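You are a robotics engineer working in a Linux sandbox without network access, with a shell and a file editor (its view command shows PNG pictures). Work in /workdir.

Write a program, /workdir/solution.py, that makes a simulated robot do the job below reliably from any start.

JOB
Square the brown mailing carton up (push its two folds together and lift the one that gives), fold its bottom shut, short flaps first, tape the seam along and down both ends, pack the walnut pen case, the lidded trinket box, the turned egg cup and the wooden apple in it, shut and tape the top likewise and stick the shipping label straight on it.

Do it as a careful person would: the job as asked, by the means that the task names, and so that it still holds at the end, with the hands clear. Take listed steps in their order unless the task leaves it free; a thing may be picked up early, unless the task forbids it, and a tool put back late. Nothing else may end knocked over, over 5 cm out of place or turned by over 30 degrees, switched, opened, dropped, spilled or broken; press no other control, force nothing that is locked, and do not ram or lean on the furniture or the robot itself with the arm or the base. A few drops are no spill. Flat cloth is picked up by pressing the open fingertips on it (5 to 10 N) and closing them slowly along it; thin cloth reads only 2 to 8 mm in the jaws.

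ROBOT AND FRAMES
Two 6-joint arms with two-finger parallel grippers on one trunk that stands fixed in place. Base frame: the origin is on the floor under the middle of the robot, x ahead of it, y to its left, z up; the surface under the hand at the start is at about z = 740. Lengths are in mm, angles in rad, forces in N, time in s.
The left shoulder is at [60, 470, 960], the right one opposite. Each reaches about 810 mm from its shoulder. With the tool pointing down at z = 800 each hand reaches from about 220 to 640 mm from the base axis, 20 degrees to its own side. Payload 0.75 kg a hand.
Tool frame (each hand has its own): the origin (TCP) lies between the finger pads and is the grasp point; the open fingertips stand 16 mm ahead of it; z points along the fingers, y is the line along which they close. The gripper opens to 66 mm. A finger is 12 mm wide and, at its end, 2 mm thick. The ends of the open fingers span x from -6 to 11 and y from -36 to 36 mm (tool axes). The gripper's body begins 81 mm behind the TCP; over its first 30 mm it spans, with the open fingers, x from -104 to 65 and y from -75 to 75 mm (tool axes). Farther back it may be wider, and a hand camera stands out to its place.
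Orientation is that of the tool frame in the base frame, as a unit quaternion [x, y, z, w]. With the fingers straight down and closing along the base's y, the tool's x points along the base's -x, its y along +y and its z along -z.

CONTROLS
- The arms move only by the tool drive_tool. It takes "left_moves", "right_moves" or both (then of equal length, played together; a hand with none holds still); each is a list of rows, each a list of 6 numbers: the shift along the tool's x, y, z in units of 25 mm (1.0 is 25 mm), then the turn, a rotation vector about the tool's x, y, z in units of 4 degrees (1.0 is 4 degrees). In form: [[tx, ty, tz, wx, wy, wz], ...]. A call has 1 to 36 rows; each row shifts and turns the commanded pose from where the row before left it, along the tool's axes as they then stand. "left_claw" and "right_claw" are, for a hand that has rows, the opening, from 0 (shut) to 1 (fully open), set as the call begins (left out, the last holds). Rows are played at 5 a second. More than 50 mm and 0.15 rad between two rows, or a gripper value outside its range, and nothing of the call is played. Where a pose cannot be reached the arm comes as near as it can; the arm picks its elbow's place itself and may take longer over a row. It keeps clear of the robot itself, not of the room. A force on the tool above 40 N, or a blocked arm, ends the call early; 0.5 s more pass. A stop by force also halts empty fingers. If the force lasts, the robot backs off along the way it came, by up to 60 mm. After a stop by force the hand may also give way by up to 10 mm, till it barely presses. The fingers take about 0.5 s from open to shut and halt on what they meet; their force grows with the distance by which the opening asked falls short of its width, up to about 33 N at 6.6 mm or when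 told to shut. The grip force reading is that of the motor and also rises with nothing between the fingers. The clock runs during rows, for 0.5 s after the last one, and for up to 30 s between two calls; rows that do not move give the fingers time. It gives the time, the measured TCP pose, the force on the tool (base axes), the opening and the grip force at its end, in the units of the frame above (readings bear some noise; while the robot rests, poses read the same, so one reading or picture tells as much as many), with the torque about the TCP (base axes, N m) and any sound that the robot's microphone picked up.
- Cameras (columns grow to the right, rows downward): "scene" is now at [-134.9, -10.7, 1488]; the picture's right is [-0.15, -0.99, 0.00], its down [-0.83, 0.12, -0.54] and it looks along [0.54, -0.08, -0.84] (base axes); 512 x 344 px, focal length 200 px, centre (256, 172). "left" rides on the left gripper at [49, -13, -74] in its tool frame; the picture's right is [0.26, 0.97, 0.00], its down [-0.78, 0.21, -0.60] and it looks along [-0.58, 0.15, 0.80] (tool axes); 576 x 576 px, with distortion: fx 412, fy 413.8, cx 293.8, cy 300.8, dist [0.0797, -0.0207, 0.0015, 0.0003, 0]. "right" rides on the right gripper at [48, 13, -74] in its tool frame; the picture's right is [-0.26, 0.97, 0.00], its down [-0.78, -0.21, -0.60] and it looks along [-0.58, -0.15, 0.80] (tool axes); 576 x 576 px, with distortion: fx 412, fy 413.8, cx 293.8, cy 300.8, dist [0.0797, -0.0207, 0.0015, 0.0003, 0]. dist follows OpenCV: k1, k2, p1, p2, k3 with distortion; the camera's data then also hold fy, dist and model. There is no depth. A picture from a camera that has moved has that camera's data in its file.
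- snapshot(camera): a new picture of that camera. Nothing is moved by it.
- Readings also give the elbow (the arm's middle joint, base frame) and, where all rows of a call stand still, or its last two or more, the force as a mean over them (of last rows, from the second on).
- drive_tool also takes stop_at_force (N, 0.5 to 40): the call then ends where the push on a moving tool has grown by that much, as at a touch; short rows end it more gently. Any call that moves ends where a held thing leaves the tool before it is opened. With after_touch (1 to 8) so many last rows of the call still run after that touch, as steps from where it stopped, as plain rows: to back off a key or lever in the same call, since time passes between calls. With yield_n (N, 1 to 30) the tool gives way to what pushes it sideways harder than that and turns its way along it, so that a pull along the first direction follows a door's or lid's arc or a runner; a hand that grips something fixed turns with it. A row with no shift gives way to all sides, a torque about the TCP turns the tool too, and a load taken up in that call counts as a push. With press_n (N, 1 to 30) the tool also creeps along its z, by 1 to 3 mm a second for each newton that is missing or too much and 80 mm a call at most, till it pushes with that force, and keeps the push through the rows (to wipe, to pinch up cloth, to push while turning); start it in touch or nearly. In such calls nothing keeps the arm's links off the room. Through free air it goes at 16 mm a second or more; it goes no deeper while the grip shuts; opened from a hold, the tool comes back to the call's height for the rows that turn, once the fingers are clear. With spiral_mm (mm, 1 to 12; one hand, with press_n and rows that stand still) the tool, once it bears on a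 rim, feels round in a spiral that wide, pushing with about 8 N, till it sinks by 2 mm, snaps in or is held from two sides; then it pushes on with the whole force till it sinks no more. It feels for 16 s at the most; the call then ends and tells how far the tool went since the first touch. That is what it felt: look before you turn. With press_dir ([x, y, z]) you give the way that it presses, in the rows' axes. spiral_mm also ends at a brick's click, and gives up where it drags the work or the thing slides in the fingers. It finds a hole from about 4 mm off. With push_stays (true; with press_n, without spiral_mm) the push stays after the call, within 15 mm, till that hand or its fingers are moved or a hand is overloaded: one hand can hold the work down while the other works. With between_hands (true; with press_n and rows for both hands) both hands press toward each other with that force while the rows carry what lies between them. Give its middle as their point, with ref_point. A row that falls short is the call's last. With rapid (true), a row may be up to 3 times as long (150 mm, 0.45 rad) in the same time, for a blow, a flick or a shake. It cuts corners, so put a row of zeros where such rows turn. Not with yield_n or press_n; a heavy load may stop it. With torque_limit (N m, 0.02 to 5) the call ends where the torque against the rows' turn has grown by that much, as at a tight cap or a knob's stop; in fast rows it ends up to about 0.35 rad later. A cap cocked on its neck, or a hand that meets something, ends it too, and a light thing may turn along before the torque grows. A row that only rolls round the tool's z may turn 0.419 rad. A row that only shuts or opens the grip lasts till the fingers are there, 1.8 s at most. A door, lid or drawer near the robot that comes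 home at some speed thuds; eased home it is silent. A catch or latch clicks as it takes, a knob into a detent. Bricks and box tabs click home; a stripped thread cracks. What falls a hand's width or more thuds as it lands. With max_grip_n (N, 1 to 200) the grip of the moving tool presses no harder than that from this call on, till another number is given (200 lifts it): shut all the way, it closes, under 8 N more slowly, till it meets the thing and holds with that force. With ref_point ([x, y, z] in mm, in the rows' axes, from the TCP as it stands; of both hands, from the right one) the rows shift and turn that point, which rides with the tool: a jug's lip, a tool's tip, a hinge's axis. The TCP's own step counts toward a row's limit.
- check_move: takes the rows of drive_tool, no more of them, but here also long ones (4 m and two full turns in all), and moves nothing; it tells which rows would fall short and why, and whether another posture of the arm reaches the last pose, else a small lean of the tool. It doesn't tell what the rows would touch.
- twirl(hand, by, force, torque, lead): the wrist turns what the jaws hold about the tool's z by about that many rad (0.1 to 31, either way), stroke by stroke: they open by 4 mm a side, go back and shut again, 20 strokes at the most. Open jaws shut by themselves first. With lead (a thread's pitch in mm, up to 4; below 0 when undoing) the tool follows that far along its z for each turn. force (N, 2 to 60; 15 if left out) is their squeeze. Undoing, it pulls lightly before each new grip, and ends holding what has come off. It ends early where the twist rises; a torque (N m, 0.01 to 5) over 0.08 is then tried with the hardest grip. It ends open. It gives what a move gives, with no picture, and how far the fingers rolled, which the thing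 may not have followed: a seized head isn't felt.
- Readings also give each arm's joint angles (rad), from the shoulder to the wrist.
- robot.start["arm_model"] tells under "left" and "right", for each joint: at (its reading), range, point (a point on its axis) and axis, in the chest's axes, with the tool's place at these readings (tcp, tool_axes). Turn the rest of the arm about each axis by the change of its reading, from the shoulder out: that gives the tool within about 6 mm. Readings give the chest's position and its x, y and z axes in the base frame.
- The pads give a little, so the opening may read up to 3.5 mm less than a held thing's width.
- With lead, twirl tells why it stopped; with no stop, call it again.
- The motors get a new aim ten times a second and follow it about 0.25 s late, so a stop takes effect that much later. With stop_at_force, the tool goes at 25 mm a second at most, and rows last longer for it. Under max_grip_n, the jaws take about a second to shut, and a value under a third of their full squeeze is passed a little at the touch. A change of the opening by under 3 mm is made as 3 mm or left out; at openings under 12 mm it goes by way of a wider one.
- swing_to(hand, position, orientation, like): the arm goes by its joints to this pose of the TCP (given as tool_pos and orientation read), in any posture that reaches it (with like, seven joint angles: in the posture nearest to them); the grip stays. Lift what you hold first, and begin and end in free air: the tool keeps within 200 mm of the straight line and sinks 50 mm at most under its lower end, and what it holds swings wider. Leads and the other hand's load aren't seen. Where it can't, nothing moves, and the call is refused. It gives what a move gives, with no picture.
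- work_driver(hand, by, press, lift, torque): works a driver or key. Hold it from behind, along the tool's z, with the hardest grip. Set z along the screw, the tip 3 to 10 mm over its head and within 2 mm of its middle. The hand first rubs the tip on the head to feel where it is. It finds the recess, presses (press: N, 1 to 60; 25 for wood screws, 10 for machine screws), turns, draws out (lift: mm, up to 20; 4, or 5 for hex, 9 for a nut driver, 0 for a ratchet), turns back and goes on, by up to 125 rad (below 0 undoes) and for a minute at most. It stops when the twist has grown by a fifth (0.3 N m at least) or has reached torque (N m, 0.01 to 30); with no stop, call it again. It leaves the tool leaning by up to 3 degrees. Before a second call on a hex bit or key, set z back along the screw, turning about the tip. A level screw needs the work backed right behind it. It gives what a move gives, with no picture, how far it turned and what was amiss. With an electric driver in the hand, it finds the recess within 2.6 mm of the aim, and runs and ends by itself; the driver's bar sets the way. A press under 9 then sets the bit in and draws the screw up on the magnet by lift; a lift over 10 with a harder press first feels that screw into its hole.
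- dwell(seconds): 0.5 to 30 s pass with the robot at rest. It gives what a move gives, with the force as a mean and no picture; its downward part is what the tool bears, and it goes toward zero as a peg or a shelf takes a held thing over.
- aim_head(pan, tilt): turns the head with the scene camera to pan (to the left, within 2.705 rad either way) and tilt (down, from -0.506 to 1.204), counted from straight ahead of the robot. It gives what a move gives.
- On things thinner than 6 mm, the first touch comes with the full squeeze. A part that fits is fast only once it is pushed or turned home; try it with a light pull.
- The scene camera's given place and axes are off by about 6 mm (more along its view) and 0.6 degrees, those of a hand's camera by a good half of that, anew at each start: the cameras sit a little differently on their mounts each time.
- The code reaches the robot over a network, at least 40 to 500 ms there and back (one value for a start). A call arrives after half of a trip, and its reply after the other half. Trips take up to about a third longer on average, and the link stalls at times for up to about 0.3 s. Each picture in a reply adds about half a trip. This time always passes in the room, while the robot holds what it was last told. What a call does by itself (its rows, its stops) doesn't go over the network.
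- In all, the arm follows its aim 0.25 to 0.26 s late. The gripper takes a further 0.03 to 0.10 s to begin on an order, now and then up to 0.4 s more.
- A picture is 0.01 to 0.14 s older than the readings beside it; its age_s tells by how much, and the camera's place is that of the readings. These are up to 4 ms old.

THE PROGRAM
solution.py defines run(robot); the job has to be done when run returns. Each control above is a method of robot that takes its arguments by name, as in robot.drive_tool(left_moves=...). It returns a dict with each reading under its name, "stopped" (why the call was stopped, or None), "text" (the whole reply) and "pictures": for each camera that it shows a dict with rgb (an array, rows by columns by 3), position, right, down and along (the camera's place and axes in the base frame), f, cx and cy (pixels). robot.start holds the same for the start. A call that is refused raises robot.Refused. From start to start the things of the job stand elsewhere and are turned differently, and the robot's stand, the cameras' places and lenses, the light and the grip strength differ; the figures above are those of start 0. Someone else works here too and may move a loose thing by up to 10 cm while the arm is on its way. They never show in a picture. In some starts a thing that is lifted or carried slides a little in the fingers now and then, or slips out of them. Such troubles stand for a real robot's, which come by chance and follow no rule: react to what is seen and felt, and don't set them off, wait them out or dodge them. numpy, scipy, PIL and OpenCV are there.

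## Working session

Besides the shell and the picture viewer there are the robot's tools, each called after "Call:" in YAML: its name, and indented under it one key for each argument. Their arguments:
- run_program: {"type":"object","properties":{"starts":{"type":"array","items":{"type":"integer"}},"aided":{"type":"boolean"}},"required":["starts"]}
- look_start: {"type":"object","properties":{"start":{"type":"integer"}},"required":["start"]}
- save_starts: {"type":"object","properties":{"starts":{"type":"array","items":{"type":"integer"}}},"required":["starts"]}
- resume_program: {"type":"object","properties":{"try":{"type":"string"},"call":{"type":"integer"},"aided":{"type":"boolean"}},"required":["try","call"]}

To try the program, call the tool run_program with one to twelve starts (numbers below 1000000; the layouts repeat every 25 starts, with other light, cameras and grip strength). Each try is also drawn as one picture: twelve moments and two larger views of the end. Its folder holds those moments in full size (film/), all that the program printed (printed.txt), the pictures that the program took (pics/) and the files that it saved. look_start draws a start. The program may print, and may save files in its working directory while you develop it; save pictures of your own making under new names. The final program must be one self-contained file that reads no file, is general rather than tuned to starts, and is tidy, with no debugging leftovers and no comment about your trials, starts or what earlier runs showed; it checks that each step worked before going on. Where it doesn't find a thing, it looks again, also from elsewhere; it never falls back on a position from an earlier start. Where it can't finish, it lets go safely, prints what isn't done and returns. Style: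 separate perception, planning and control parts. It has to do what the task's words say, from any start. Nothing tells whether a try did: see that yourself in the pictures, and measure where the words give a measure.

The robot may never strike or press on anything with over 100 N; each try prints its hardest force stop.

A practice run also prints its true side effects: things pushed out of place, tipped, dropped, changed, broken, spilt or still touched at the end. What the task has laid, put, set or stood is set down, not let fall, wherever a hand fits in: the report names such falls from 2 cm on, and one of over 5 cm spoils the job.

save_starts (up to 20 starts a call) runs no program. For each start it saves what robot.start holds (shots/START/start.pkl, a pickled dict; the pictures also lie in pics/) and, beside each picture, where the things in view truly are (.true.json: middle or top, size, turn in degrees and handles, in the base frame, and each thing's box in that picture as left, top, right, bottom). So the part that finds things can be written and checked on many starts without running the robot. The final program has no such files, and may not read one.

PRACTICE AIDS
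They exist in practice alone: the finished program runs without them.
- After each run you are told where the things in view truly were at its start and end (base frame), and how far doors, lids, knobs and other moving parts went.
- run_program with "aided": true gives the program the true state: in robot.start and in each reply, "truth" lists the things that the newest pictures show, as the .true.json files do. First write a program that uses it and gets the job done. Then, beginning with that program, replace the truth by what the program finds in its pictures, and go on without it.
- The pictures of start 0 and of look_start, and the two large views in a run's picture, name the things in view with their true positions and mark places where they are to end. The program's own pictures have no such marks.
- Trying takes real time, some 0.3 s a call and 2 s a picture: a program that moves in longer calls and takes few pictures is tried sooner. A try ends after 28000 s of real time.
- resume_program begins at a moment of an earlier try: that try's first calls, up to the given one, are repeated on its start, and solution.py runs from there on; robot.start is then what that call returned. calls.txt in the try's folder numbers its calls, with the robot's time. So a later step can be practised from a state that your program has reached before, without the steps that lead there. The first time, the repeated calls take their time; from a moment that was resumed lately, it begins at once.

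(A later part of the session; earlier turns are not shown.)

```bash
cd /workdir && cat src/66_taping.py src/70_job.py
```

```text
# ======================================================================================
# The job: tape and label
# ======================================================================================


class TapeRun:
    """One strip of tape, laid by the right hand with the gun while the left presses on the flaps.
    A stage of it is the roller's x and z in the carton's frame, and the rise of the gun's handle.
    The gun is heard to rip for every few centimetres that stick, and to snap where the tape parts."""

    OUT, TOP = END + ROLLER_RADIUS, LID + ROLLER_RADIUS

    def __init__(self, cell):
        self.cell, self.body, self.hand = cell, cell.body, cell.right
        cell.begin(cell.planner().taping(cell.carton))
        self.carton = cell.track()
        cell.has_slid(self.hand, 3)
        grip = self.hand.held[1].inverse()
        if np.linalg.norm(grip(FINGERTIP * Z) - GUN_GRIP(FINGERTIP * Z)) > 10 or grip.apart(GUN_GRIP)[1] > 20 * DEG:
            raise Failed("the tape gun has slid in the fingers")
        self.way = cell.planner().taping(self.carton, grip)
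        self.far_rise, self.near_rise, self.grip = self.way.detail
        self.ahead, self.across = -self.carton.pose.R[:, 0], self.carton.pose.R[:, 1]
        self.hand.point = self.hand.held[1](ROLLER)
        self.offset = np.zeros(3)    # what the roller's place reads more than it is felt to be
        self.snug = self.hand.gap

    @property
    def twist(self):
        """How far the gun has turned about the tool's z, its handle prying the fingers open."""
        hand, tool = self.hand, self.hand.pose
        torque = np.cross(tool.R @ hand.load[1], -hand.load[0] * Z) - np.cross(tool.R @ hand.point, hand.push)
        return np.sign(torque @ tool.R[:, 2]) * 5 * DEG * np.clip(hand.gap - self.snug, 0, 4)

    @property
    def give(self):
        """How far the roller has yielded by that."""
        return self.hand.pose.R @ np.cross(self.twist * Z, self.hand.point) @ self.carton.pose.R

    @property
    def roller(self):
        return self.carton.pose.inverse()(self.hand.pose(self.hand.point)) + self.give - self.offset

    def feel(self, at, axis=0, most=16):
        """Notes that the face on which the roller is pressed puts it at that place on the axis."""
        self.offset[axis] = np.clip(self.offset[axis] + self.roller[axis] - at, -most, most)

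    def roll(self, stages, press=None):
        """Goes through stages, pressing the roller on with press. Returns what was heard."""
        mark = len(self.body.sounds)
        way = np.zeros(3) if press is None else unit(press) @ self.carton.pose.R
        for x, z, rise in stages:
            self.snug = min(self.snug, self.hand.gap)
            x, _, z = np.array([x, 0, z]) + self.offset - self.give * (1 - np.abs(way))
            pose = roller_pose(self.carton, x, z, rise - max(self.twist / DEG, 0)) @ self.grip
            self.hand.lean_in(12, 12, press)
            self.body.move({self.hand: pose}, 60, rows=2)
        return self.body.sounds[mark:]

    def ease(self, stage):
        """Goes to a stage with no push but what it takes to stay over the seam."""
        push = self.hand.push @ self.across * self.across
        pose = roller_pose(self.carton, stage[0] + self.offset[0], *stage[1:]) @ self.grip
        self.body.move({self.hand: pose}, 50, rows=2, pushes={self.hand: push})

    def up_far_wall(self):
        out, rise, left = self.OUT, self.far_rise, self.cell.left
        self.body.press({left: left.push * [1, 1, 0] - 16 * Z}, 2)
        for force in (6, 8, 10):
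            self.roll([(out + 10, 8, rise - 15), (out + 6, 6, rise), (out + 4, 4, rise)])
            self.roll([(out, 4, rise)], 0.6 * force * self.ahead)
            self.feel(out)
            self.roll([(out, 4, rise)], force * self.ahead)
            self.feel(out)
            if "rip" in self.roll([(out, z, rise) for z in (8, 19, 30)], force * self.ahead):
                return
            self.ease((out + 12, 25, rise))
        raise Failed("the tape doesn't catch")

    def over_far_edge(self):
        """Lifts the roller over the ends of the long flaps, on which it would hook."""
        out, top, rise = self.OUT, self.TOP, min(self.far_rise - 5, 142)
        self.roll([(out, 38, rise), (out, 45, rise)], 5.5 * self.ahead)
        self.roll([(out, 46, 128)], 1.5 * self.ahead)
        self.feel(out)
        for x in (92, 82):
            self.ease((out + 3, top + 14, 112))
            self.roll([(out - 8, top + 14, 104), (x, top + 13, 96), (x, top + 9, 92)])
            self.roll([(x, top, 90)], -4 * Z)
            self.roll([(x - 4, top, 90)], -8 * Z)
            if self.roller[0] < 100 and self.roller[2] > top - 8:
                return
        raise Failed("the roller doesn't get over the edge")

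    def along_seam(self):
        body, left, force = self.body, self.cell.left, 9.5
        body.move({left: left.aim.shifted(30 * Z)}, 40, pushes={left: 0 * Z})
        aside = self.cell.planner().holding_aside(self.carton)
        self.cell.begin(aside)
        body.move({left: aside[1]}, 40)
        body.press({left: -18 * Z}, 4)
        self.roll([(85, self.TOP, 78), (82, self.TOP, 68), (68, self.TOP, 68)], -force * Z)
        for x, rise in zip(range(38, -91, -32), (68, 68, 68, 64, 58)):
            self.feel(self.TOP, 2, 8)
            force += 1.5 * ("rip" not in self.roll([(x, self.TOP, rise)], -force * Z))
            if force > 13 or self.roller[0] > x + 20:
                raise Failed("the roller doesn't run along the seam")

    def at_near_wall(self, z, off=0):
        return -self.OUT - off, z, near_wall_rise(self.near_rise, z)

    def over_near_edge(self):
        """Rolls on till the roller is felt to drop, and brings it to the wall below the edge."""
        level = self.roller[2]
        for x in range(-100, -150, -7):
            self.roll([(x, self.TOP - 1, 44)], -5.5 * Z)
            if x < -105 and self.roller[2] < level - 7:
                break
        self.offset = X * min(x + self.offset[0] + self.OUT - 6, 0)
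        self.ease(self.at_near_wall(45, 4))
        self.roll([self.at_near_wall(43, 3)])
        self.roll([self.at_near_wall(41)], -2.5 * self.ahead)

    def down_near_wall(self):
        """Rolls down, never back, as the pull of the tape keeps the gun from twisting."""
        z, force, heard = 41, 4.8, ""
        while z > 3:
            self.feel(-self.OUT)
            z = max(min(z - 6.5, self.roller[2] - 3), 3)
            heard += self.roll([self.at_near_wall(z)], -force * self.ahead)
            force = min(force + 1.4 * ("rip" not in heard and z < 30), 8)

    def cut(self):
        """Tilts the blade into the tape."""
        cut = any(self.roll([(-self.OUT, z, angle)], -force * self.ahead).endswith("snap")
                  for z, force in ((4, 3.5), (16, 5), (28, 6)) for angle in (41, 49, 56, 62, 68))
        self.body.move({self.hand: self.way[-1]}, 30, pushes={self.hand: 0 * Z})
        if not cut:
            raise Failed("the blade doesn't cut the tape")

    def lay(self):
        """Lays the strip. False if it has parted on the way."""
        body, left = self.body, self.cell.left
        self.up_far_wall()
        body.sounds = ""
        self.over_far_edge()
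        self.along_seam()
        self.over_near_edge()
        whole = "snap" not in body.sounds
        self.down_near_wall()
        self.cut()
        self.hand.point = np.zeros(3)
        body.move({self.hand: self.way[-1].shifted(60 * Z)}, 50)
        body.press({left: 0 * Z}, 2)
        body.move({left: left.retreat(90)})
        return whole


def check_tape(cell):
    """Looks at the seam from both ends. Glare may hide the tape on top from one of them. The roller
    can be pressed harder on the far end, so a near end that is still bare is to become the far one."""
    cell.park()
    carton, seam, ends = cell.track(), [], []
    for end, hand in ((-1, cell.left), (1, cell.right)):
        outward, across = end * carton.pose.R[:, 0], carton.pose.R[:, 1]
        directions = [outward + up * Z + side * across for up in (1.0, 1.5) for side in (0, -0.4, 0.4)]
        view = cell.look_at([hand], carton.pose([end * (END - 15), 0, LID]), 280, directions) or cell.eyes.view()
        cell.park(hand)
        seam.append(taped_share(view, carton, [[x, 0, LID] for x in range(-95, 100, 10)]))
        ends.append(taped_share(view, carton, [[end * END, 0, z] for z in range(16, 44, 5)]))
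    if ends[0] < 0.7 <= ends[1]:
        cell.carton = carton.reversed()
    if min(max(seam), *ends) < 0.7:
        raise Failed("the tape isn't on all of the seam")


def take_label(cell):
    """Peels the label off its feeder, and holds it over the carton."""
    body = cell.body
    cell.park()
    cell.track()
    cell.seek(["label"])
    hand, (way,) = cell.approach("label", lambda: [cell.planner(["label"]).peeling(cell.things["label"], cell.carton)])
    body.settle(hand)
    body.arrive(hand, way[1], 40)
    body.claw(0, hand)
    body.move({hand: way[2]}, 20)
    body.move({hand: way[3]}, 40)
    hand.held, pose = ("peeled label", way.detail.inverse()), cell.things["label"]
    cell.begin(cell.planner().stickings(hand.arm, way.detail, cell.carton)[0][1])
    left_behind = find_on_table(cell.eyes.view(), THINGS["label"].looks, 2 * np.pi, pose)
    if left_behind and left_behind.apart(pose)[0] < 12:
        hand.held = None
        raise Failed("the fingers missed the label")


def stick_label(cell):
    """Lays the label along the seam, and lets go of it once the other hand presses on its far end."""
    body, hand = cell.body, cell.left if cell.left.held else cell.right
    if not hand.held:
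        return
    plans = cell.planner().stickings(hand.arm, hand.held[1].inverse(), cell.track())
    if not plans:
        raise Failed("there is no room or reach to lay the label")
    _, lay, press = plans[0]
    cell.begin(lay)
    body.settle(hand)
    body.move({hand: lay[1:-1]}, 20)
    cell.label, hand.held = lay.detail, None
    body.settle(hand)
    presser = cell.begin(press)
    dab(body, presser, press[1])
    body.claw(lay.gap, hand)
    body.move({hand: hand.aim.shifted(lay.detail.R @ [-25, 0, 2])}, 15)
    body.move({hand: hand.retreat(70)})
    body.move({presser: press[0]}, 30, pushes={presser: 0 * Z})


def dab(body, hand, pose):
    """Presses the fingertips down at pose."""
    body.move({hand: pose.shifted(24 * Z)}, 60)
    body.move({hand: pose.shifted(2 * Z)}, 30)
    body.bear_down(hand, 6)


def smooth_label(cell):
    """Looks where the label lies, presses all of it down, and checks that it is straight."""
    body = cell.body
    for look in (True, False):
        cell.park()
        view = cell.look_at(cell.free_hands(), cell.label.p, 260, [Z, Z - 0.4 * X, Z - X]) or cell.eyes.view()
        seen = find_on_table(view, {"white": [LABEL.corners + (cell.label.p[2] - TABLE) * Z]}, np.pi,
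                             on_table(*cell.label.p[:2], cell.label.yaw))
        if not seen:
            raise Failed("the label isn't on the carton")
        cell.label = Pose([*seen.p[:2], cell.label.p[2]], seen.R)
        if look:
            way = cell.planner().smoothing(cell.label)
            hand = cell.alone(way)
            for pose in way[1:]:
                dab(body, hand, pose)
                body.move({hand: pose.shifted(24 * Z)}, 30, pushes={hand: 0 * Z})
            body.move({hand: hand.retreat(80)})
    cell.park()
    if abs(wrap(cell.label.yaw - cell.carton.pose.yaw, np.pi)) > 8 * DEG:
        raise Failed("the label is askew")


# ======================================================================================
# The job: its steps
# ======================================================================================


class Job:
    def __init__(self, robot):
        self.cell, self.whole_strips = Cell(robot), {"bottom": 0, "top": 0}

    def steps(self):
        cell = self.cell
        return [("look round", self.look_round),
                ("make room", self.make_room),
                ("square the carton up", self.square_up),
                ("stand it bottom up", lambda: stand_up(cell)),
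                ("fold the bottom shut", lambda: fold_flaps(cell)),
                ("tape the bottom", lambda: self.tape("bottom")),
                ("tip the carton over", lambda: tip_over(cell)),
                ("stand it upright", lambda: stand_up(cell)),
                ("spread the flaps", lambda: spread_flaps(cell)),
                *[(f"pack the {name}", lambda name=name: pack(cell, name)) for name in ITEMS],
                ("raise the flaps", lambda: raise_flaps(cell)),
                ("fold the top shut", lambda: fold_flaps(cell)),
                ("tape the top", lambda: self.tape("top")),
                ("take the label", lambda: take_label(cell)),
                ("stick it on", lambda: stick_label(cell)),
                ("press it down", lambda: smooth_label(cell))]

    def look_round(self):
        cell = self.cell
        cell.calibrate()
        cell.seek(LAID_OUT)
        cell.fixtures, cell.gun_home = STAND + [backdrop(cell.things)], cell.things["tape gun"]

    def make_room(self):
        """Puts aside what stands in the way, slides the carton to where both hands reach it, and
        fetches the items that would be out of reach behind it."""
        cell, unfetched = self.cell, list(ITEMS)
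        for _ in range(8):
            track_lean(cell)
            cell.seek(LAID_OUT)
            places, room, loose = plan_workplace(cell.left.arm, cell.right.arm, cell.fixtures, cell.table, cell.things,
                                                 cell.carton.place)
            loose += [name for name in ITEMS if name not in loose and intrudes(gun_room(cell), name, cell.things[name])]
            clear(cell, room, loose)
            for place in places:
                slide(cell, place)
            if not places and not loose:
                far = [name for name in unfetched if not cell.planner(ITEMS).packs_from(name, cell.things[name])]
                if not far:
                    return
                unfetched.remove(far[0])
                fetch(cell, far[0], lambda: good_spots(cell, far[0], room), ALL_GRIPS)
        raise Failed("the table doesn't come clear")

    def square_up(self):
        """Opens the flat carton out and folds it so far over that it springs back to square."""
        cell = self.cell
        lean, fold_to = track_lean(cell), 142
        for _ in range(3):
            if lean < 85:
                if lean < 50 and not self.attempt("reach the folds", lambda: cell.planner().squaring(cell.carton.place, lean)):
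                    self.make_room()
                open_out(cell)
                overfold(cell, fold_to)
                lean = track_lean(cell)
                fold_to = min(fold_to + (91 - lean) * (lean > 60), 158)
        if abs(lean - 90) > 10:
            raise Failed("the carton doesn't come square")

    def tape(self, side):
        cell = self.cell
        hold_shut(cell)
        cell.seek(["tape gun"])
        pose = take_gun(cell)
        self.whole_strips[side] += TapeRun(cell).lay()
        cell.park(cell.left)
        lay_gun(cell, cell.gun_home if side == "top" else pose)
        check_tape(cell)
        if not self.whole_strips[side]:
            raise Failed("the tape has torn")

    def recover(self):
        """Lets go of everything and takes the hands out of the way. False if they don't come free."""
        cell = self.cell
        for hand in (cell.right, cell.left):
            for act in (lambda: release(cell, hand), lambda: cell.park(hand), lambda: cell.body.swing(hand, hand.q)):
                for _ in range(2):
                    if self.attempt("let go", act):
                        break
        return all(hand.held is None or hand.held[0] == "peeled label" for hand in (cell.left, cell.right))

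    def attempt(self, what, act):
        try:
            act()
            return True
        except Exception as trouble:    # whatever it is, the hands have to be brought to safety
            print(f"Trouble with the step '{what}': {trouble}.")
            return False

    def do(self, what, step):
        """Tries a step up to six times. False if it can't be done."""
        for _ in range(6):
            if self.attempt(what, step):
                return True
            if not self.recover():
                break
        return False


def run(robot):
    job = Job(robot)
    steps = job.steps()
    for index, (what, step) in enumerate(steps):
        if not job.do(what, step):
            print("Not done: " + ", ".join(what for what, _ in steps[index:]) + ".")
            return
    print("The carton is packed, taped and labelled.")
```

```bash
cd /workdir && cat src/50_control.py src/64_carton.py
```

```text
# ======================================================================================
# Control
# ======================================================================================

MOST_GIVE = 6.6 * DEG    # with a joint much farther from its command, the robot takes the arm for blocked


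class Hand:
    """What one arm has been told, and what it has read."""

    def __init__(self, name):
        self.name, self.arm = name, Arm(name)
        self.motor = self.read = self.force = self.gap = None
        self.sent = None             # the commanded pose, as the robot counts it
        self.goal = None             # the joint angles wanted, as motor readings
        self.sense = np.zeros(6)     # the way each joint moved last
        self.trim = np.zeros(6)      # correction learnt at the present goal
        self.bias = np.zeros(6)      # the part of such corrections that holds everywhere
        self.push = np.zeros(3)      # force that the tool is to exert
        self.point = np.zeros(3)     # where on the tool it does so
        self.load = None             # weight (N) of what it carries, and its place on the tool
        self.held = None             # the name of the thing that it holds, and its pose on the tool

    @property
    def q(self):
        return self.goal + self.arm.offsets

    @property
    def aim(self):
        return self.arm.tool(self.q)

    @property
    def pose(self):
        return self.arm.tool(self.motor + self.arm.offsets)

    @property
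    def carried(self):
        return THINGS[self.held[0]].blocks_at(self.held[1]) if self.held else []

    def balls(self, carried=()):
        return arm_balls(self.arm, self.motor + self.arm.offsets, hand_balls(self.gap, carried))

    def restart(self):
        """Takes the measured pose for the commanded one, as the robot does after a stop."""
        self.sent, self.goal = self.read, self.motor.copy()
        self.sense, self.trim, self.push = np.zeros(6), self.bias, np.zeros(3)

    @property
    def lag(self):
        return self.aim(self.point) - self.pose(self.point)

    def retreat(self, by, rise=0):
        """The pose that far back along the fingers and higher by rise, or as nearly so as the arm reaches."""
        poses = (self.aim.backed(back * by).shifted(up * by * Z)
                 for back, up in ((1, rise / by), (1, 0), (0.7, 0), (0.4, 0.4), (0, 0.7), (0.4, 0), (0, 0.3)))
        return next((pose for pose in poses if self.arm.spare(self.arm.joints(pose, self.q)) > 0), self.aim)

    def lean_in(self, sideways, upright, press=None):
        """Adds the push that makes up for the tool's lag, up to the given forces. Along press,
        if that is given, the push is just that."""
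        free = np.eye(3) if press is None else np.eye(3) - np.outer(unit(press), unit(press))
        values, ways = np.linalg.eigh(self.arm.stiffness(self.q, self.aim(self.point)))
        stiffness = ways * np.minimum(values, 0.8) @ ways.T
        push = free @ (self.push + 0.8 * stiffness @ free @ self.lag)
        push[:2] *= min(1, sideways / (np.linalg.norm(push[:2]) + 1e-9))
        push[2] = np.clip(push[2], -upright, upright)
        self.push = push if press is None else push + press

    def row(self, q, push=None):
        """The row that leads to true joint angles q, ahead of friction, push and load."""
        goal = q - self.arm.offsets
        step = goal - self.goal
        self.sense = np.clip(self.sense + step / (0.15 * DEG), -1, 1)
        self.trim = self.bias + (self.trim - self.bias) * np.exp(-np.abs(step) / (6 * DEG))
        self.goal, tool = goal, self.arm.tool(q)
        if push is not None:
            self.push = np.array(push, float)
        torques = self.arm.torques(q, self.push, tool(self.point))
        if self.load is not None:
            torques += self.arm.torques(q, Z * self.load[0], tool(self.load[1]))
        ahead, give = self.trim - self.arm.friction_lag(q, self.sense), torques / JOINT_STIFFNESS
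        share = np.min((MOST_GIVE - ahead * np.sign(give)) / np.maximum(np.abs(give), 1e-6))
        command = goal + ahead + min(share, 1) * give
        target = self.arm.tool(np.clip(command, *(JOINT_RANGE + [0.01, -0.01]).T))
        distance, angle = self.sent.apart(target)
        target = self.sent.toward(target, min(1, 49 / max(distance, 1e-6), 0.147 / max(angle, 1e-6)))
        change, self.sent = self.sent.inverse() @ target, target
        return [*map(float, change.p / 25), *map(float, turn_vector(change.R) / (4 * DEG))]


class Body:
    """Moves the arms along true poses. Raises Failed where the robot stops them."""

    def __init__(self, robot):
        self.robot, self.sounds = robot, ""
        self.hands = {name: Hand(name) for name in HANDS}
        self.left, self.right = self.hands["left"], self.hands["right"]
        self.take(robot.start)
        for hand in self.hands.values():
            hand.restart()

    def take(self, reply):
        self.reply = reply
        self.sounds += reply.get("heard") or ""
        for name, hand in self.hands.items():
            hand.read = Pose(reply[f"{name}_tool_pos"],
                             Rotation.from_quat(reply[f"{name}_orientation"]).as_matrix())
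            rough = np.delete(np.array(reply[f"{name}_joint angles"], float), 2)
            fine = hand.arm.joints(hand.read, rough)
            agree = fine is not None and np.max(np.abs(fine - rough)) < 0.008
            hand.motor = fine if agree else rough
            hand.force = np.array(reply[f"{name}_force"], float)
            hand.gap = reply[f"{name}_finger_gap"]

    def follow(self, paths, claws=None, pushes=None, **options):
        """Plays joint paths ({hand: one set of angles a row}) together. pushes gives, for a
        hand, the force to exert at each row."""
        count = max(len(path) for path in paths.values())
        for first in range(0, count, 36):
            call = dict(options)
            for hand, path in paths.items():
                force = (pushes or {}).get(hand, [None])
                call[f"{hand.name}_moves"] = [
                    hand.row(path[min(k, len(path) - 1)], force[min(k, len(force) - 1)])
                    for k in range(first, min(first + 36, count))]
                if claws and hand in claws:
                    call[f"{hand.name}_claw"] = float(np.clip(claws[hand] / FULL_GAP, 0, 1))
            self.take(self.robot.drive_tool(**call))
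            if self.reply["stopped"] or "out of reach" in self.reply["text"]:
                for hand in paths:
                    hand.restart()
                raise Failed(f"a move was stopped ({self.reply['stopped'] or 'out of reach'})")

    def travel(self, hand, corners, speed=170.0, gap=None):
        """Goes through sets of joint angles. Rows can't lead through a straight wrist, so that
        stretch is made by the joints."""
        legs = [[corners[0]]]
        for a, b in zip(corners, corners[1:]):
            if a[4] * b[4] < 0:
                before, after = np.clip((a[4] + np.sign(a[4]) * np.array([-0.2, 0.2])) / (a[4] - b[4]), 0, 1)
                legs[-1].append(a + (b - a) * before)
                legs.append([a + (b - a) * after])
            legs[-1].append(b)
        for leg in legs:
            if leg is not legs[0]:
                self.swing(hand, leg[0])
            self.follow({hand: joint_path(hand.arm, leg, speed)}, None if gap is None else {hand: gap})

    def swing(self, hand, q):
        goal = q - hand.arm.offsets
        target = hand.arm.tool(goal)
        self.take(self.robot.swing_to(
            hand=hand.name, position=target.p.tolist(), like=np.insert(goal, 2, 0.0).tolist(),
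            orientation=Rotation.from_matrix(target.R).as_quat().tolist()))
        sense = np.sign(goal - hand.goal)
        hand.restart()
        if self.reply["stopped"] or np.max(np.abs(hand.motor - goal)) > 0.2:
            raise Failed(f"the {hand.name} arm did not swing through")
        hand.sent, hand.goal, hand.sense = target, goal, sense

    def move(self, goals, speed=120.0, pushes=None, rows=1, **options):
        """Moves hands straight to poses ({hand: pose, or a list of poses}), together."""
        ways = {hand: [hand.aim] + (way if isinstance(way, list) else [way])
                for hand, way in goals.items()}
        paths = straight_paths({hand: (hand.arm, hand.q, way) for hand, way in ways.items()}, speed, rows)
        ramps = {hand: np.linspace(hand.push, force, len(paths[hand]) + 1)[1:]
                 for hand, force in (pushes or {}).items()}
        self.follow(paths, pushes=ramps, **options)

    def press(self, pushes, rows=3):
        """Changes the forces that hands exert ({hand: force}) where they stand."""
        self.move({hand: hand.aim for hand in pushes}, pushes=pushes, rows=rows)

    def bear_down(self, hand, force):
        """Presses down with a hand that nearly touches, till it reads that much more force."""
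        free = hand.force[2]
        for _ in range(7):
            missing = force - (hand.force[2] - free)
            if missing < 0.25 * force:
                return
            self.press({hand: hand.push - missing * Z})
        raise Failed("the fingers find nothing to press on")

    def trace(self, goals, step=9.0, most=(12, 12), extra=1, gaps=None, press=None, astray=np.inf):
        """As move, but step by step, pushing as hard as it takes to stay on the way, within
        most (sideways and upright, N), and with the force press if that is given. extra more
        steps are spent at the end. gaps gives a hand's openings along the way. It gives up where
        a hand lags by more than astray."""
        ways = {hand: (hand.arm, hand.q, [hand.aim] + (way if isinstance(way, list) else [way]))
                for hand, way in goals.items()}
        paths = straight_paths(ways, step / (2 * ROW_TIME), spin=0.06)
        count = len(next(iter(paths.values())))
        for k in range(0, count + 2 * extra, 2):
            for hand in goals:
                hand.lean_in(*most, press)
            claws = {hand: np.interp((k + 2) / count, np.linspace(0, 1, len(each)), each)
                     for hand, each in (gaps or {}).items()}
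            self.follow({hand: path[k:k + 2] or path[-1:] for hand, path in paths.items()}, claws)
            if any(np.linalg.norm(hand.lag * [0.6, 0.6, 1]) > astray for hand in goals):
                raise Failed("a hand is held up")

    def settle(self, *hands, within=1.2):
        """Corrects the command until the free-moving hands read where they should be."""
        for attempt in range(4):
            if attempt > 1 and any(np.linalg.norm(hand.lag) > 9 for hand in hands):
                raise Failed("a hand is held up")
            off = [hand for hand in hands if np.any(np.array(hand.pose.apart(hand.aim))
                                                    > [within, 0.6 * within * DEG])]
            if not off:
                break
            for hand in off:
                miss = hand.goal - hand.motor
                clear = np.abs(miss) > 0.08 * DEG
                gain = np.where(miss * hand.sense < 0, 0.4, 0.8) * clear    # less where a joint turns back
                hand.sense = np.where(clear, np.sign(miss), hand.sense)
                hand.trim = np.clip(hand.trim + gain * miss, -3 * DEG, 3 * DEG)
            self.follow({hand: [hand.q] for hand in off})
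        for hand in hands:
            hand.bias = np.clip(0.8 * hand.bias + 0.2 * hand.trim, -1.5 * DEG, 1.5 * DEG)

    def arrive(self, hand, pose, speed):
        """Moves a hand the last stretch to pose, on which its fingers are to meet nothing."""
        self.move({hand: pose}, speed)
        if hand.lag @ pose.R[:, 2] > 8:
            raise Failed("the fingers have met something")
        self.settle(hand)

    def claw(self, gap, *hands):
        self.follow({hand: [hand.q] * 4 for hand in hands}, dict.fromkeys(hands, gap))

    def wait(self, seconds):
        self.take(self.robot.dwell(seconds=seconds))

    def aim_head(self, pan, tilt):
        self.take(self.robot.aim_head(pan=pan, tilt=tilt))


class Eyes:
    """Takes pictures, corrected for what is known of each camera, with the robot masked out."""

    def __init__(self, body):
        self.body, self.gains, self.head_error = body, {}, Pose()

    def view(self, hand=None):
        """A view from a hand's camera, or from the head's."""
        name = hand.name if hand else "scene"
        picture = self.body.robot.snapshot(camera=name)["pictures"][name]
        view = View(picture, hand and hand.name, hand and hand.motor.copy(), self.gains.get(name, 1.0))
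        if hand:
            motor = hand.arm.joints(view.pose @ CAMERA_MOUNT[name].inverse(), hand.motor)
            if motor is not None and np.max(np.abs(motor - hand.motor)) < 0.03:
                view.motor = motor
            view.pose = camera_pose(hand.arm, view.motor)
            view.hide_fingers(view.pose @ hand.arm.mount.inverse(), hand.gap)
        else:
            view.pose = view.pose @ self.head_error
        for other in self.body.hands.values():
            if other is not hand:
                view.hide(other.balls())
        return view


# ======================================================================================
# The job: working on the carton
# ======================================================================================


def slide(cell, goal):
    """Turns the flat carton as goal is turned, or else shifts it there, with two fingertips on it."""
    body = cell.body
    track_lean(cell)
    start = cell.carton.place
    by = wrap(goal.yaw - start.yaw)
    goal = swung(start, by) if abs(by) > 5 * DEG else Pose(goal.p, start.R)
    way = cell.planner().sliding(start, goal, cell.carton.lean)
    hand = cell.begin(way)
    body.move({hand: way[1]}, 40)
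    body.bear_down(hand, 10)
    body.trace({hand: way[2]}, 14, (14, 9), extra=2, press=hand.push)
    body.press({hand: -2 * Z})
    body.move({hand: way[2].backed(60)}, 60, pushes={hand: 0 * Z})
    cell.carton = lying_carton(goal, FLAT_LEAN)


def track_lean(cell):
    """Tracks the lying carton, however far it is opened, and returns its lean in degrees."""
    cell.park()
    shapes = [lying_carton(cell.carton.place, lean * DEG) for lean in (2, 15, 30, 45, 60, 75, 90, 105)]
    return cell.track(slack=30, shapes=shapes).lean / DEG


def open_out(cell):
    """Pushes the carton's folds together and lifts the right one till the short walls stand at 78
    degrees. Returns with both hands on it."""
    body, left, right = cell.body, cell.left, cell.right
    for look in (True, False):
        place, first = cell.carton.place, min(cell.carton.lean / DEG, 77)
        stop, lift = cell.planner().squaring(cell.carton.place, cell.carton.lean / DEG)
        cell.begin(stop)
        cell.begin(lift)
        if look:
            cell.track(left, right)
    along = place.R[:, 0]

    def raise_fold(leans, push, speed):
        leans = [lean for lean in leans if lean > first - 1]
        if leans:
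            diagonal = unit(place.R @ (LONG * X + SHORT * ry(-leans[-1] * DEG)[:, 0]))
            body.move({left: [stop_pose(place, lean) for lean in leans], right: [fold_pose(place, lean) for lean in leans]},
                      speed, rows=4, pushes={left: max(push - 3, 0.8 * push) * along - 8 * Z, right: -push * diagonal})

    def gives():
        for leans, push in (([2], 6), ([2], 13), ([7], 13)):
            raise_fold(leans, push, 20)
        before = right.pose.p
        for lean, push in ((7, 24), (10, 24), (14, 22), (18, 18), (22, 14), (26, 11), (30, 8)):
            raise_fold([lean], push, 15)
        if first > 8 or 8 < (before - right.pose.p) @ along < 45:
            return True
        raise_fold([22, 14, 7, 2], 6, 30)
        return False

    body.move({left: stop_pose(place, first, 8, 15), right: lift[1].shifted(14 * Z)})
    body.settle(left, right)
    body.move({left: stop_pose(place, first, 8), right: lift[1].shifted(2 * Z)}, 40)
    body.move({left: stop[1], right: lift[1].shifted(-5 * along)}, 20)
    body.settle(right, within=0.6)
    body.press({left: -8 * Z}, 4)
    if not (gives() or gives()):
        body.press({left: 0 * Z, right: 0 * Z}, 5)
        body.move({left: [stop_pose(place, first, 18, 4), stop[0]], right: [lift[1].shifted(8 * along), lift[0]]}, 40)
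        raise Failed("neither fold gives")
    raise_fold([35, 40, 45, 50], 5, 40)
    raise_fold([57, 64, 71, 78], 3, 40)


def overfold(cell, last):
    """Goes on from open_out: rolls the right fingers on top of the fold, folds the carton on to
    the lean last (degrees) and lets it spring back."""
    body, left, right, place = cell.body, cell.left, cell.right, cell.carton.place

    def inward(lean, force):
        return {right: -force * place.R @ ry(-lean * DEG)[:, 0]}

    def arc(start, end, count):
        return [overfold_pose(place, lean) for lean in np.linspace(start, end, count)]

    body.move({right: [fold_pose(place, 76, tilt) for tilt in (-30, -10, 10, 30)]}, 100, pushes=inward(55, 3))
    body.move({right: [fold_pose(place, lean, 30) for lean in (81, 86, 92)]}, 30, pushes=inward(60, 6))
    body.move({right: [fold_pose(place, 92, 30 + 18 * share, share) for share in (0.25, 0.5, 0.75, 1)]}, 60, pushes=inward(82, 9))
    body.press({left: 0 * Z})
    body.move({left: [left.aim.shifted(10 * Z - 8 * place.R[:, 0]), left.retreat(170)]})
    body.move({right: arc(94, 112, 6)}, 30)
    body.move({right: arc(116, last, 7)}, 40, pushes={right: 0 * Z})
    body.wait(8)
    body.move({right: arc(last, 100, 6) + [overfold_pose(place, lean).shifted(up * Z)
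                                           for lean, up in ((90, 4), (80, 16), (78, 70))]}, 40)
    cell.carton = lying_carton(place @ Pose([-20, 0, 0]), SQUARE)


def stand_up(cell):
    """Stands the lying carton at the place of work, its near end up."""
    body, hand = cell.body, cell.right
    cell.park()
    way = cell.planner().standing_up(cell.track())
    cell.begin(way)
    body.move({hand: way[1:3]}, 80)
    body.arrive(hand, way[3], 80)
    body.claw(0, hand)
    if not 0.5 < hand.gap < 9:
        raise Failed("the fingers missed the carton's wall")
    body.move({hand: way[4]}, 60)
    body.move({hand: way[5:-3]})
    body.move({hand: way[-3].shifted(2 * Z)}, 40)
    body.settle(hand)
    body.claw(44, hand)
    cell.carton = way.detail
    body.move({hand: way[-2:]}, 80)
    cell.park()
    cell.track()


def tip_over(cell):
    """Lays the standing carton on its side, its open end toward the robot."""
    body = cell.body
    cell.park()
    ways = {cell.begin(way): way for way in cell.planner().tipping(cell.track())}

    def squeeze(index):
        return {hand: -7 * way.detail[index] for hand, way in ways.items()}

    body.move({hand: way[1].shifted(5 * way.detail[0]) for hand, way in ways.items()}, 60)
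    body.settle(*ways)
    body.move({hand: way[1] for hand, way in ways.items()}, 20, rows=8, pushes=squeeze(0))
    body.move({hand: way[2] for hand, way in ways.items()}, 50)
    body.move({hand: way[3:-2] for hand, way in ways.items()}, 70, pushes=squeeze(-1))
    body.move({hand: way[-2] for hand, way in ways.items()}, 30)
    body.move({hand: way[-2].shifted(3 * way.detail[-1]) for hand, way in ways.items()}, 20, rows=6,
              pushes=dict.fromkeys(ways, 0 * Z))
    cell.carton = cell.carton.placed(TIPPED).over().resting()
    body.move({hand: way[-1] for hand, way in ways.items()}, 60)
    cell.park()
    cell.track()


def spread_flaps(cell):
    """Bends both long flaps out, so that the gripper fits into the carton."""
    body = cell.body
    cell.park()
    ways = {cell.begin(way): way for way in cell.planner().spreading(cell.track(flaps=[0, 2]))}
    body.move({hand: way[1] for hand, way in ways.items()}, 60)
    body.settle(*ways)
    body.trace({hand: way[2:] for hand, way in ways.items()}, most=(6, 10))
    body.move({hand: [way[8], way[6], way[5], way[5].shifted(50 * Z)] for hand, way in ways.items()}, 60,
              pushes=dict.fromkeys(ways, 0 * Z))
    cell.carton = cell.carton.folded(SPREAD)
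    cell.park()
    if cell.track(flaps=[0, 2]).flaps[0, ::2].max() > -45 * DEG:
        raise Failed("the flaps don't stay spread")


def raise_flaps(cell):
    """Brings the long flaps upright, and draws the carton back to its place by them."""
    body = cell.body
    cell.park()
    ways = {cell.begin(way): way for way in cell.planner().raising(cell.track(flaps=[0, 2]))}
    body.move({hand: way[1] for hand, way in ways.items()}, 60)
    body.settle(*ways)
    body.claw(0, *ways)
    if not all(0.5 < hand.gap < 9 for hand in ways):
        raise Failed("the fingers missed a flap")
    body.trace({hand: way[2:] for hand, way in ways.items()}, most=(6, 8), extra=2)
    body.press(dict.fromkeys(ways, 0 * Z))
    body.claw(30, *ways)
    body.move({hand: hand.retreat(60) for hand in ways})
    cell.carton = at_work(cell.carton)
    cell.carton.flaps[0, ::2] = UPRIGHT * DEG
    cell.park()
    if cell.track(flaps=[0, 2]).flaps[0, ::2].min() < -28 * DEG:
        raise Failed("the flaps don't stay up")


def fold_flaps(cell):
    """Folds the short flaps in, and the long ones so far over them that they keep them down."""
    body, left, right = cell.body, cell.left, cell.right
    cell.park()
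    if cell.track(flaps=[0, 2]).flaps[0, 2] > 15 * DEG:    # it keeps the short ones down already
        return pin_flap(cell)
    if has_strayed(cell.carton, 12, 6):
        raise_flaps(cell)
    carton = cell.carton
    shut, spread = cell.planner().folding_short(carton)
    cell.begin(spread)
    cell.begin(shut)
    body.settle(left, right)
    body.trace({left: shut.poses, right: spread.poses}, astray=12)
    body.trace({right: [tip_at(carton.pose([0, -22, z]), spread[-1].R) for z in (47, 34)]}, 5)
    body.move({left: [left.aim.backed(25), left.retreat(100)]}, pushes={left: 0 * Z})
    cell.carton.flaps[0, 1::2] = 98 * DEG

    pinch = cell.planner().pinching_long(cell.track())
    cell.begin(pinch)
    body.arrive(left, pinch[1], 60)
    body.claw(0, left)
    if not 0.5 < left.gap < 9:
        raise Failed("the fingers missed the long flap")
    body.trace({left: pinch[2:-2]}, most=(6, 8))
    body.move({right: right.aim.shifted(110 * Z)}, pushes={right: 0 * Z})
    cell.carton.flaps[0, 1:] = np.array([88, 62, 88]) * DEG

    def making_way(angles):    # the left fingers lift their flap as the other one passes these angles
        return {left: [pinch[-3].toward(pinch[-2], np.clip((angle - 35) / 25, 0, 1)) for angle in angles]}

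    push, holding = cell.planner().pushing_long(cell.track(), -55, 24), left.push
    cell.begin(push)
    body.trace({right: push[1:], **making_way(push.detail[1:])}, 8, (12, 9))
    body.move({right: push[-2:3:-1] + [push[4].backed(60)], **making_way([*push.detail[-2:3:-1], 0])},
              pushes={right: 0 * Z, left: holding})
    cell.carton.flaps[0, 0] = 40 * DEG
    pin_flap(cell, making_way)
    body.press({left: 0 * Z})
    body.claw(16, left)
    body.move({left: pinch[-1]}, 60)
    cell.carton.flaps[0, 2] = 25 * DEG


def pin_flap(cell, making_way=lambda angles: {}):
    """Presses the right hand's long flap down near its far end, which keeps the carton from sliding."""
    body, hand = cell.body, cell.right
    way = cell.planner().pushing_long(cell.track(), 68, 44)
    cell.begin(way)
    body.trace({hand: way[1:], **making_way(way.detail[1:])}, 10, (6, 8))
    body.press({hand: -13 * Z})
    if (hand.pose.p - way[-1].p)[2] > 7:
        raise Failed("the long flap doesn't go down")
    cell.carton.flaps[0, 0] = SQUARE


def turn_round(cell):
    """Turns the shut carton, stroke by stroke, till it stands as it should for the work on it."""
    body = cell.body
    for _ in range(6):
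        cell.park()
        if not has_strayed(cell.track(), np.inf, 8):
            return
        ways = {cell.begin(way): way for way in cell.planner().turning(cell.carton)}
        body.move({hand: way[1] for hand, way in ways.items()}, 60)
        body.settle(*ways)
        body.trace({hand: way[2:-2] for hand, way in ways.items()}, 16, (6, 6))
        cell.carton = ways[cell.left].detail
        body.move({hand: way[-2:] for hand, way in ways.items()}, 60, pushes=dict.fromkeys(ways, 0 * Z))
    raise Failed("the carton doesn't turn")


def hold_shut(cell):
    """Presses both long flaps down with the left hand, and leaves it there. A carton that has strayed
    is drawn back to its place with both hands meanwhile."""
    body, left, right = cell.body, cell.left, cell.right
    if not right.push.any():
        if has_strayed(cell.carton, np.inf, 20):
            turn_round(cell)
        cell.park()
        cell.carton = cell.carton.folded(np.array([40, 88, 40, 88]))
        pin_flap(cell)
    cell.park()
    carton = cell.track(flaps=[2])
    way = cell.planner().holding_shut(carton)
    cell.begin(way)
    body.trace({left: way[1:]}, 9, (6, 12))
    body.press({left: -12 * Z})
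    if (left.pose.p - way[-1].p)[2] > 7:
        raise Failed("the flaps don't go down")
    cell.carton = Carton(carton.pose, SQUARE, carton.flaps).folded(90)
    if has_strayed(carton, 25, 8):
        home = at_work(cell.carton)
        shift = home.pose @ carton.pose.inverse()
        body.trace({hand: shift @ hand.aim for hand in (left, right)}, 10, (9, 0), extra=2, press=-10 * Z)
        body.press({hand: -12 * Z for hand in (left, right)})
        cell.carton = home
    outward = cell.carton.pose.R[:, 0]
    body.move({right: [right.aim.shifted(22 * Z + 4 * outward), right.aim.shifted(70 * Z + 50 * outward)]}, 60,
              pushes={right: 0 * Z})
    cell.park(right)
    cell.track(slack=24)
```

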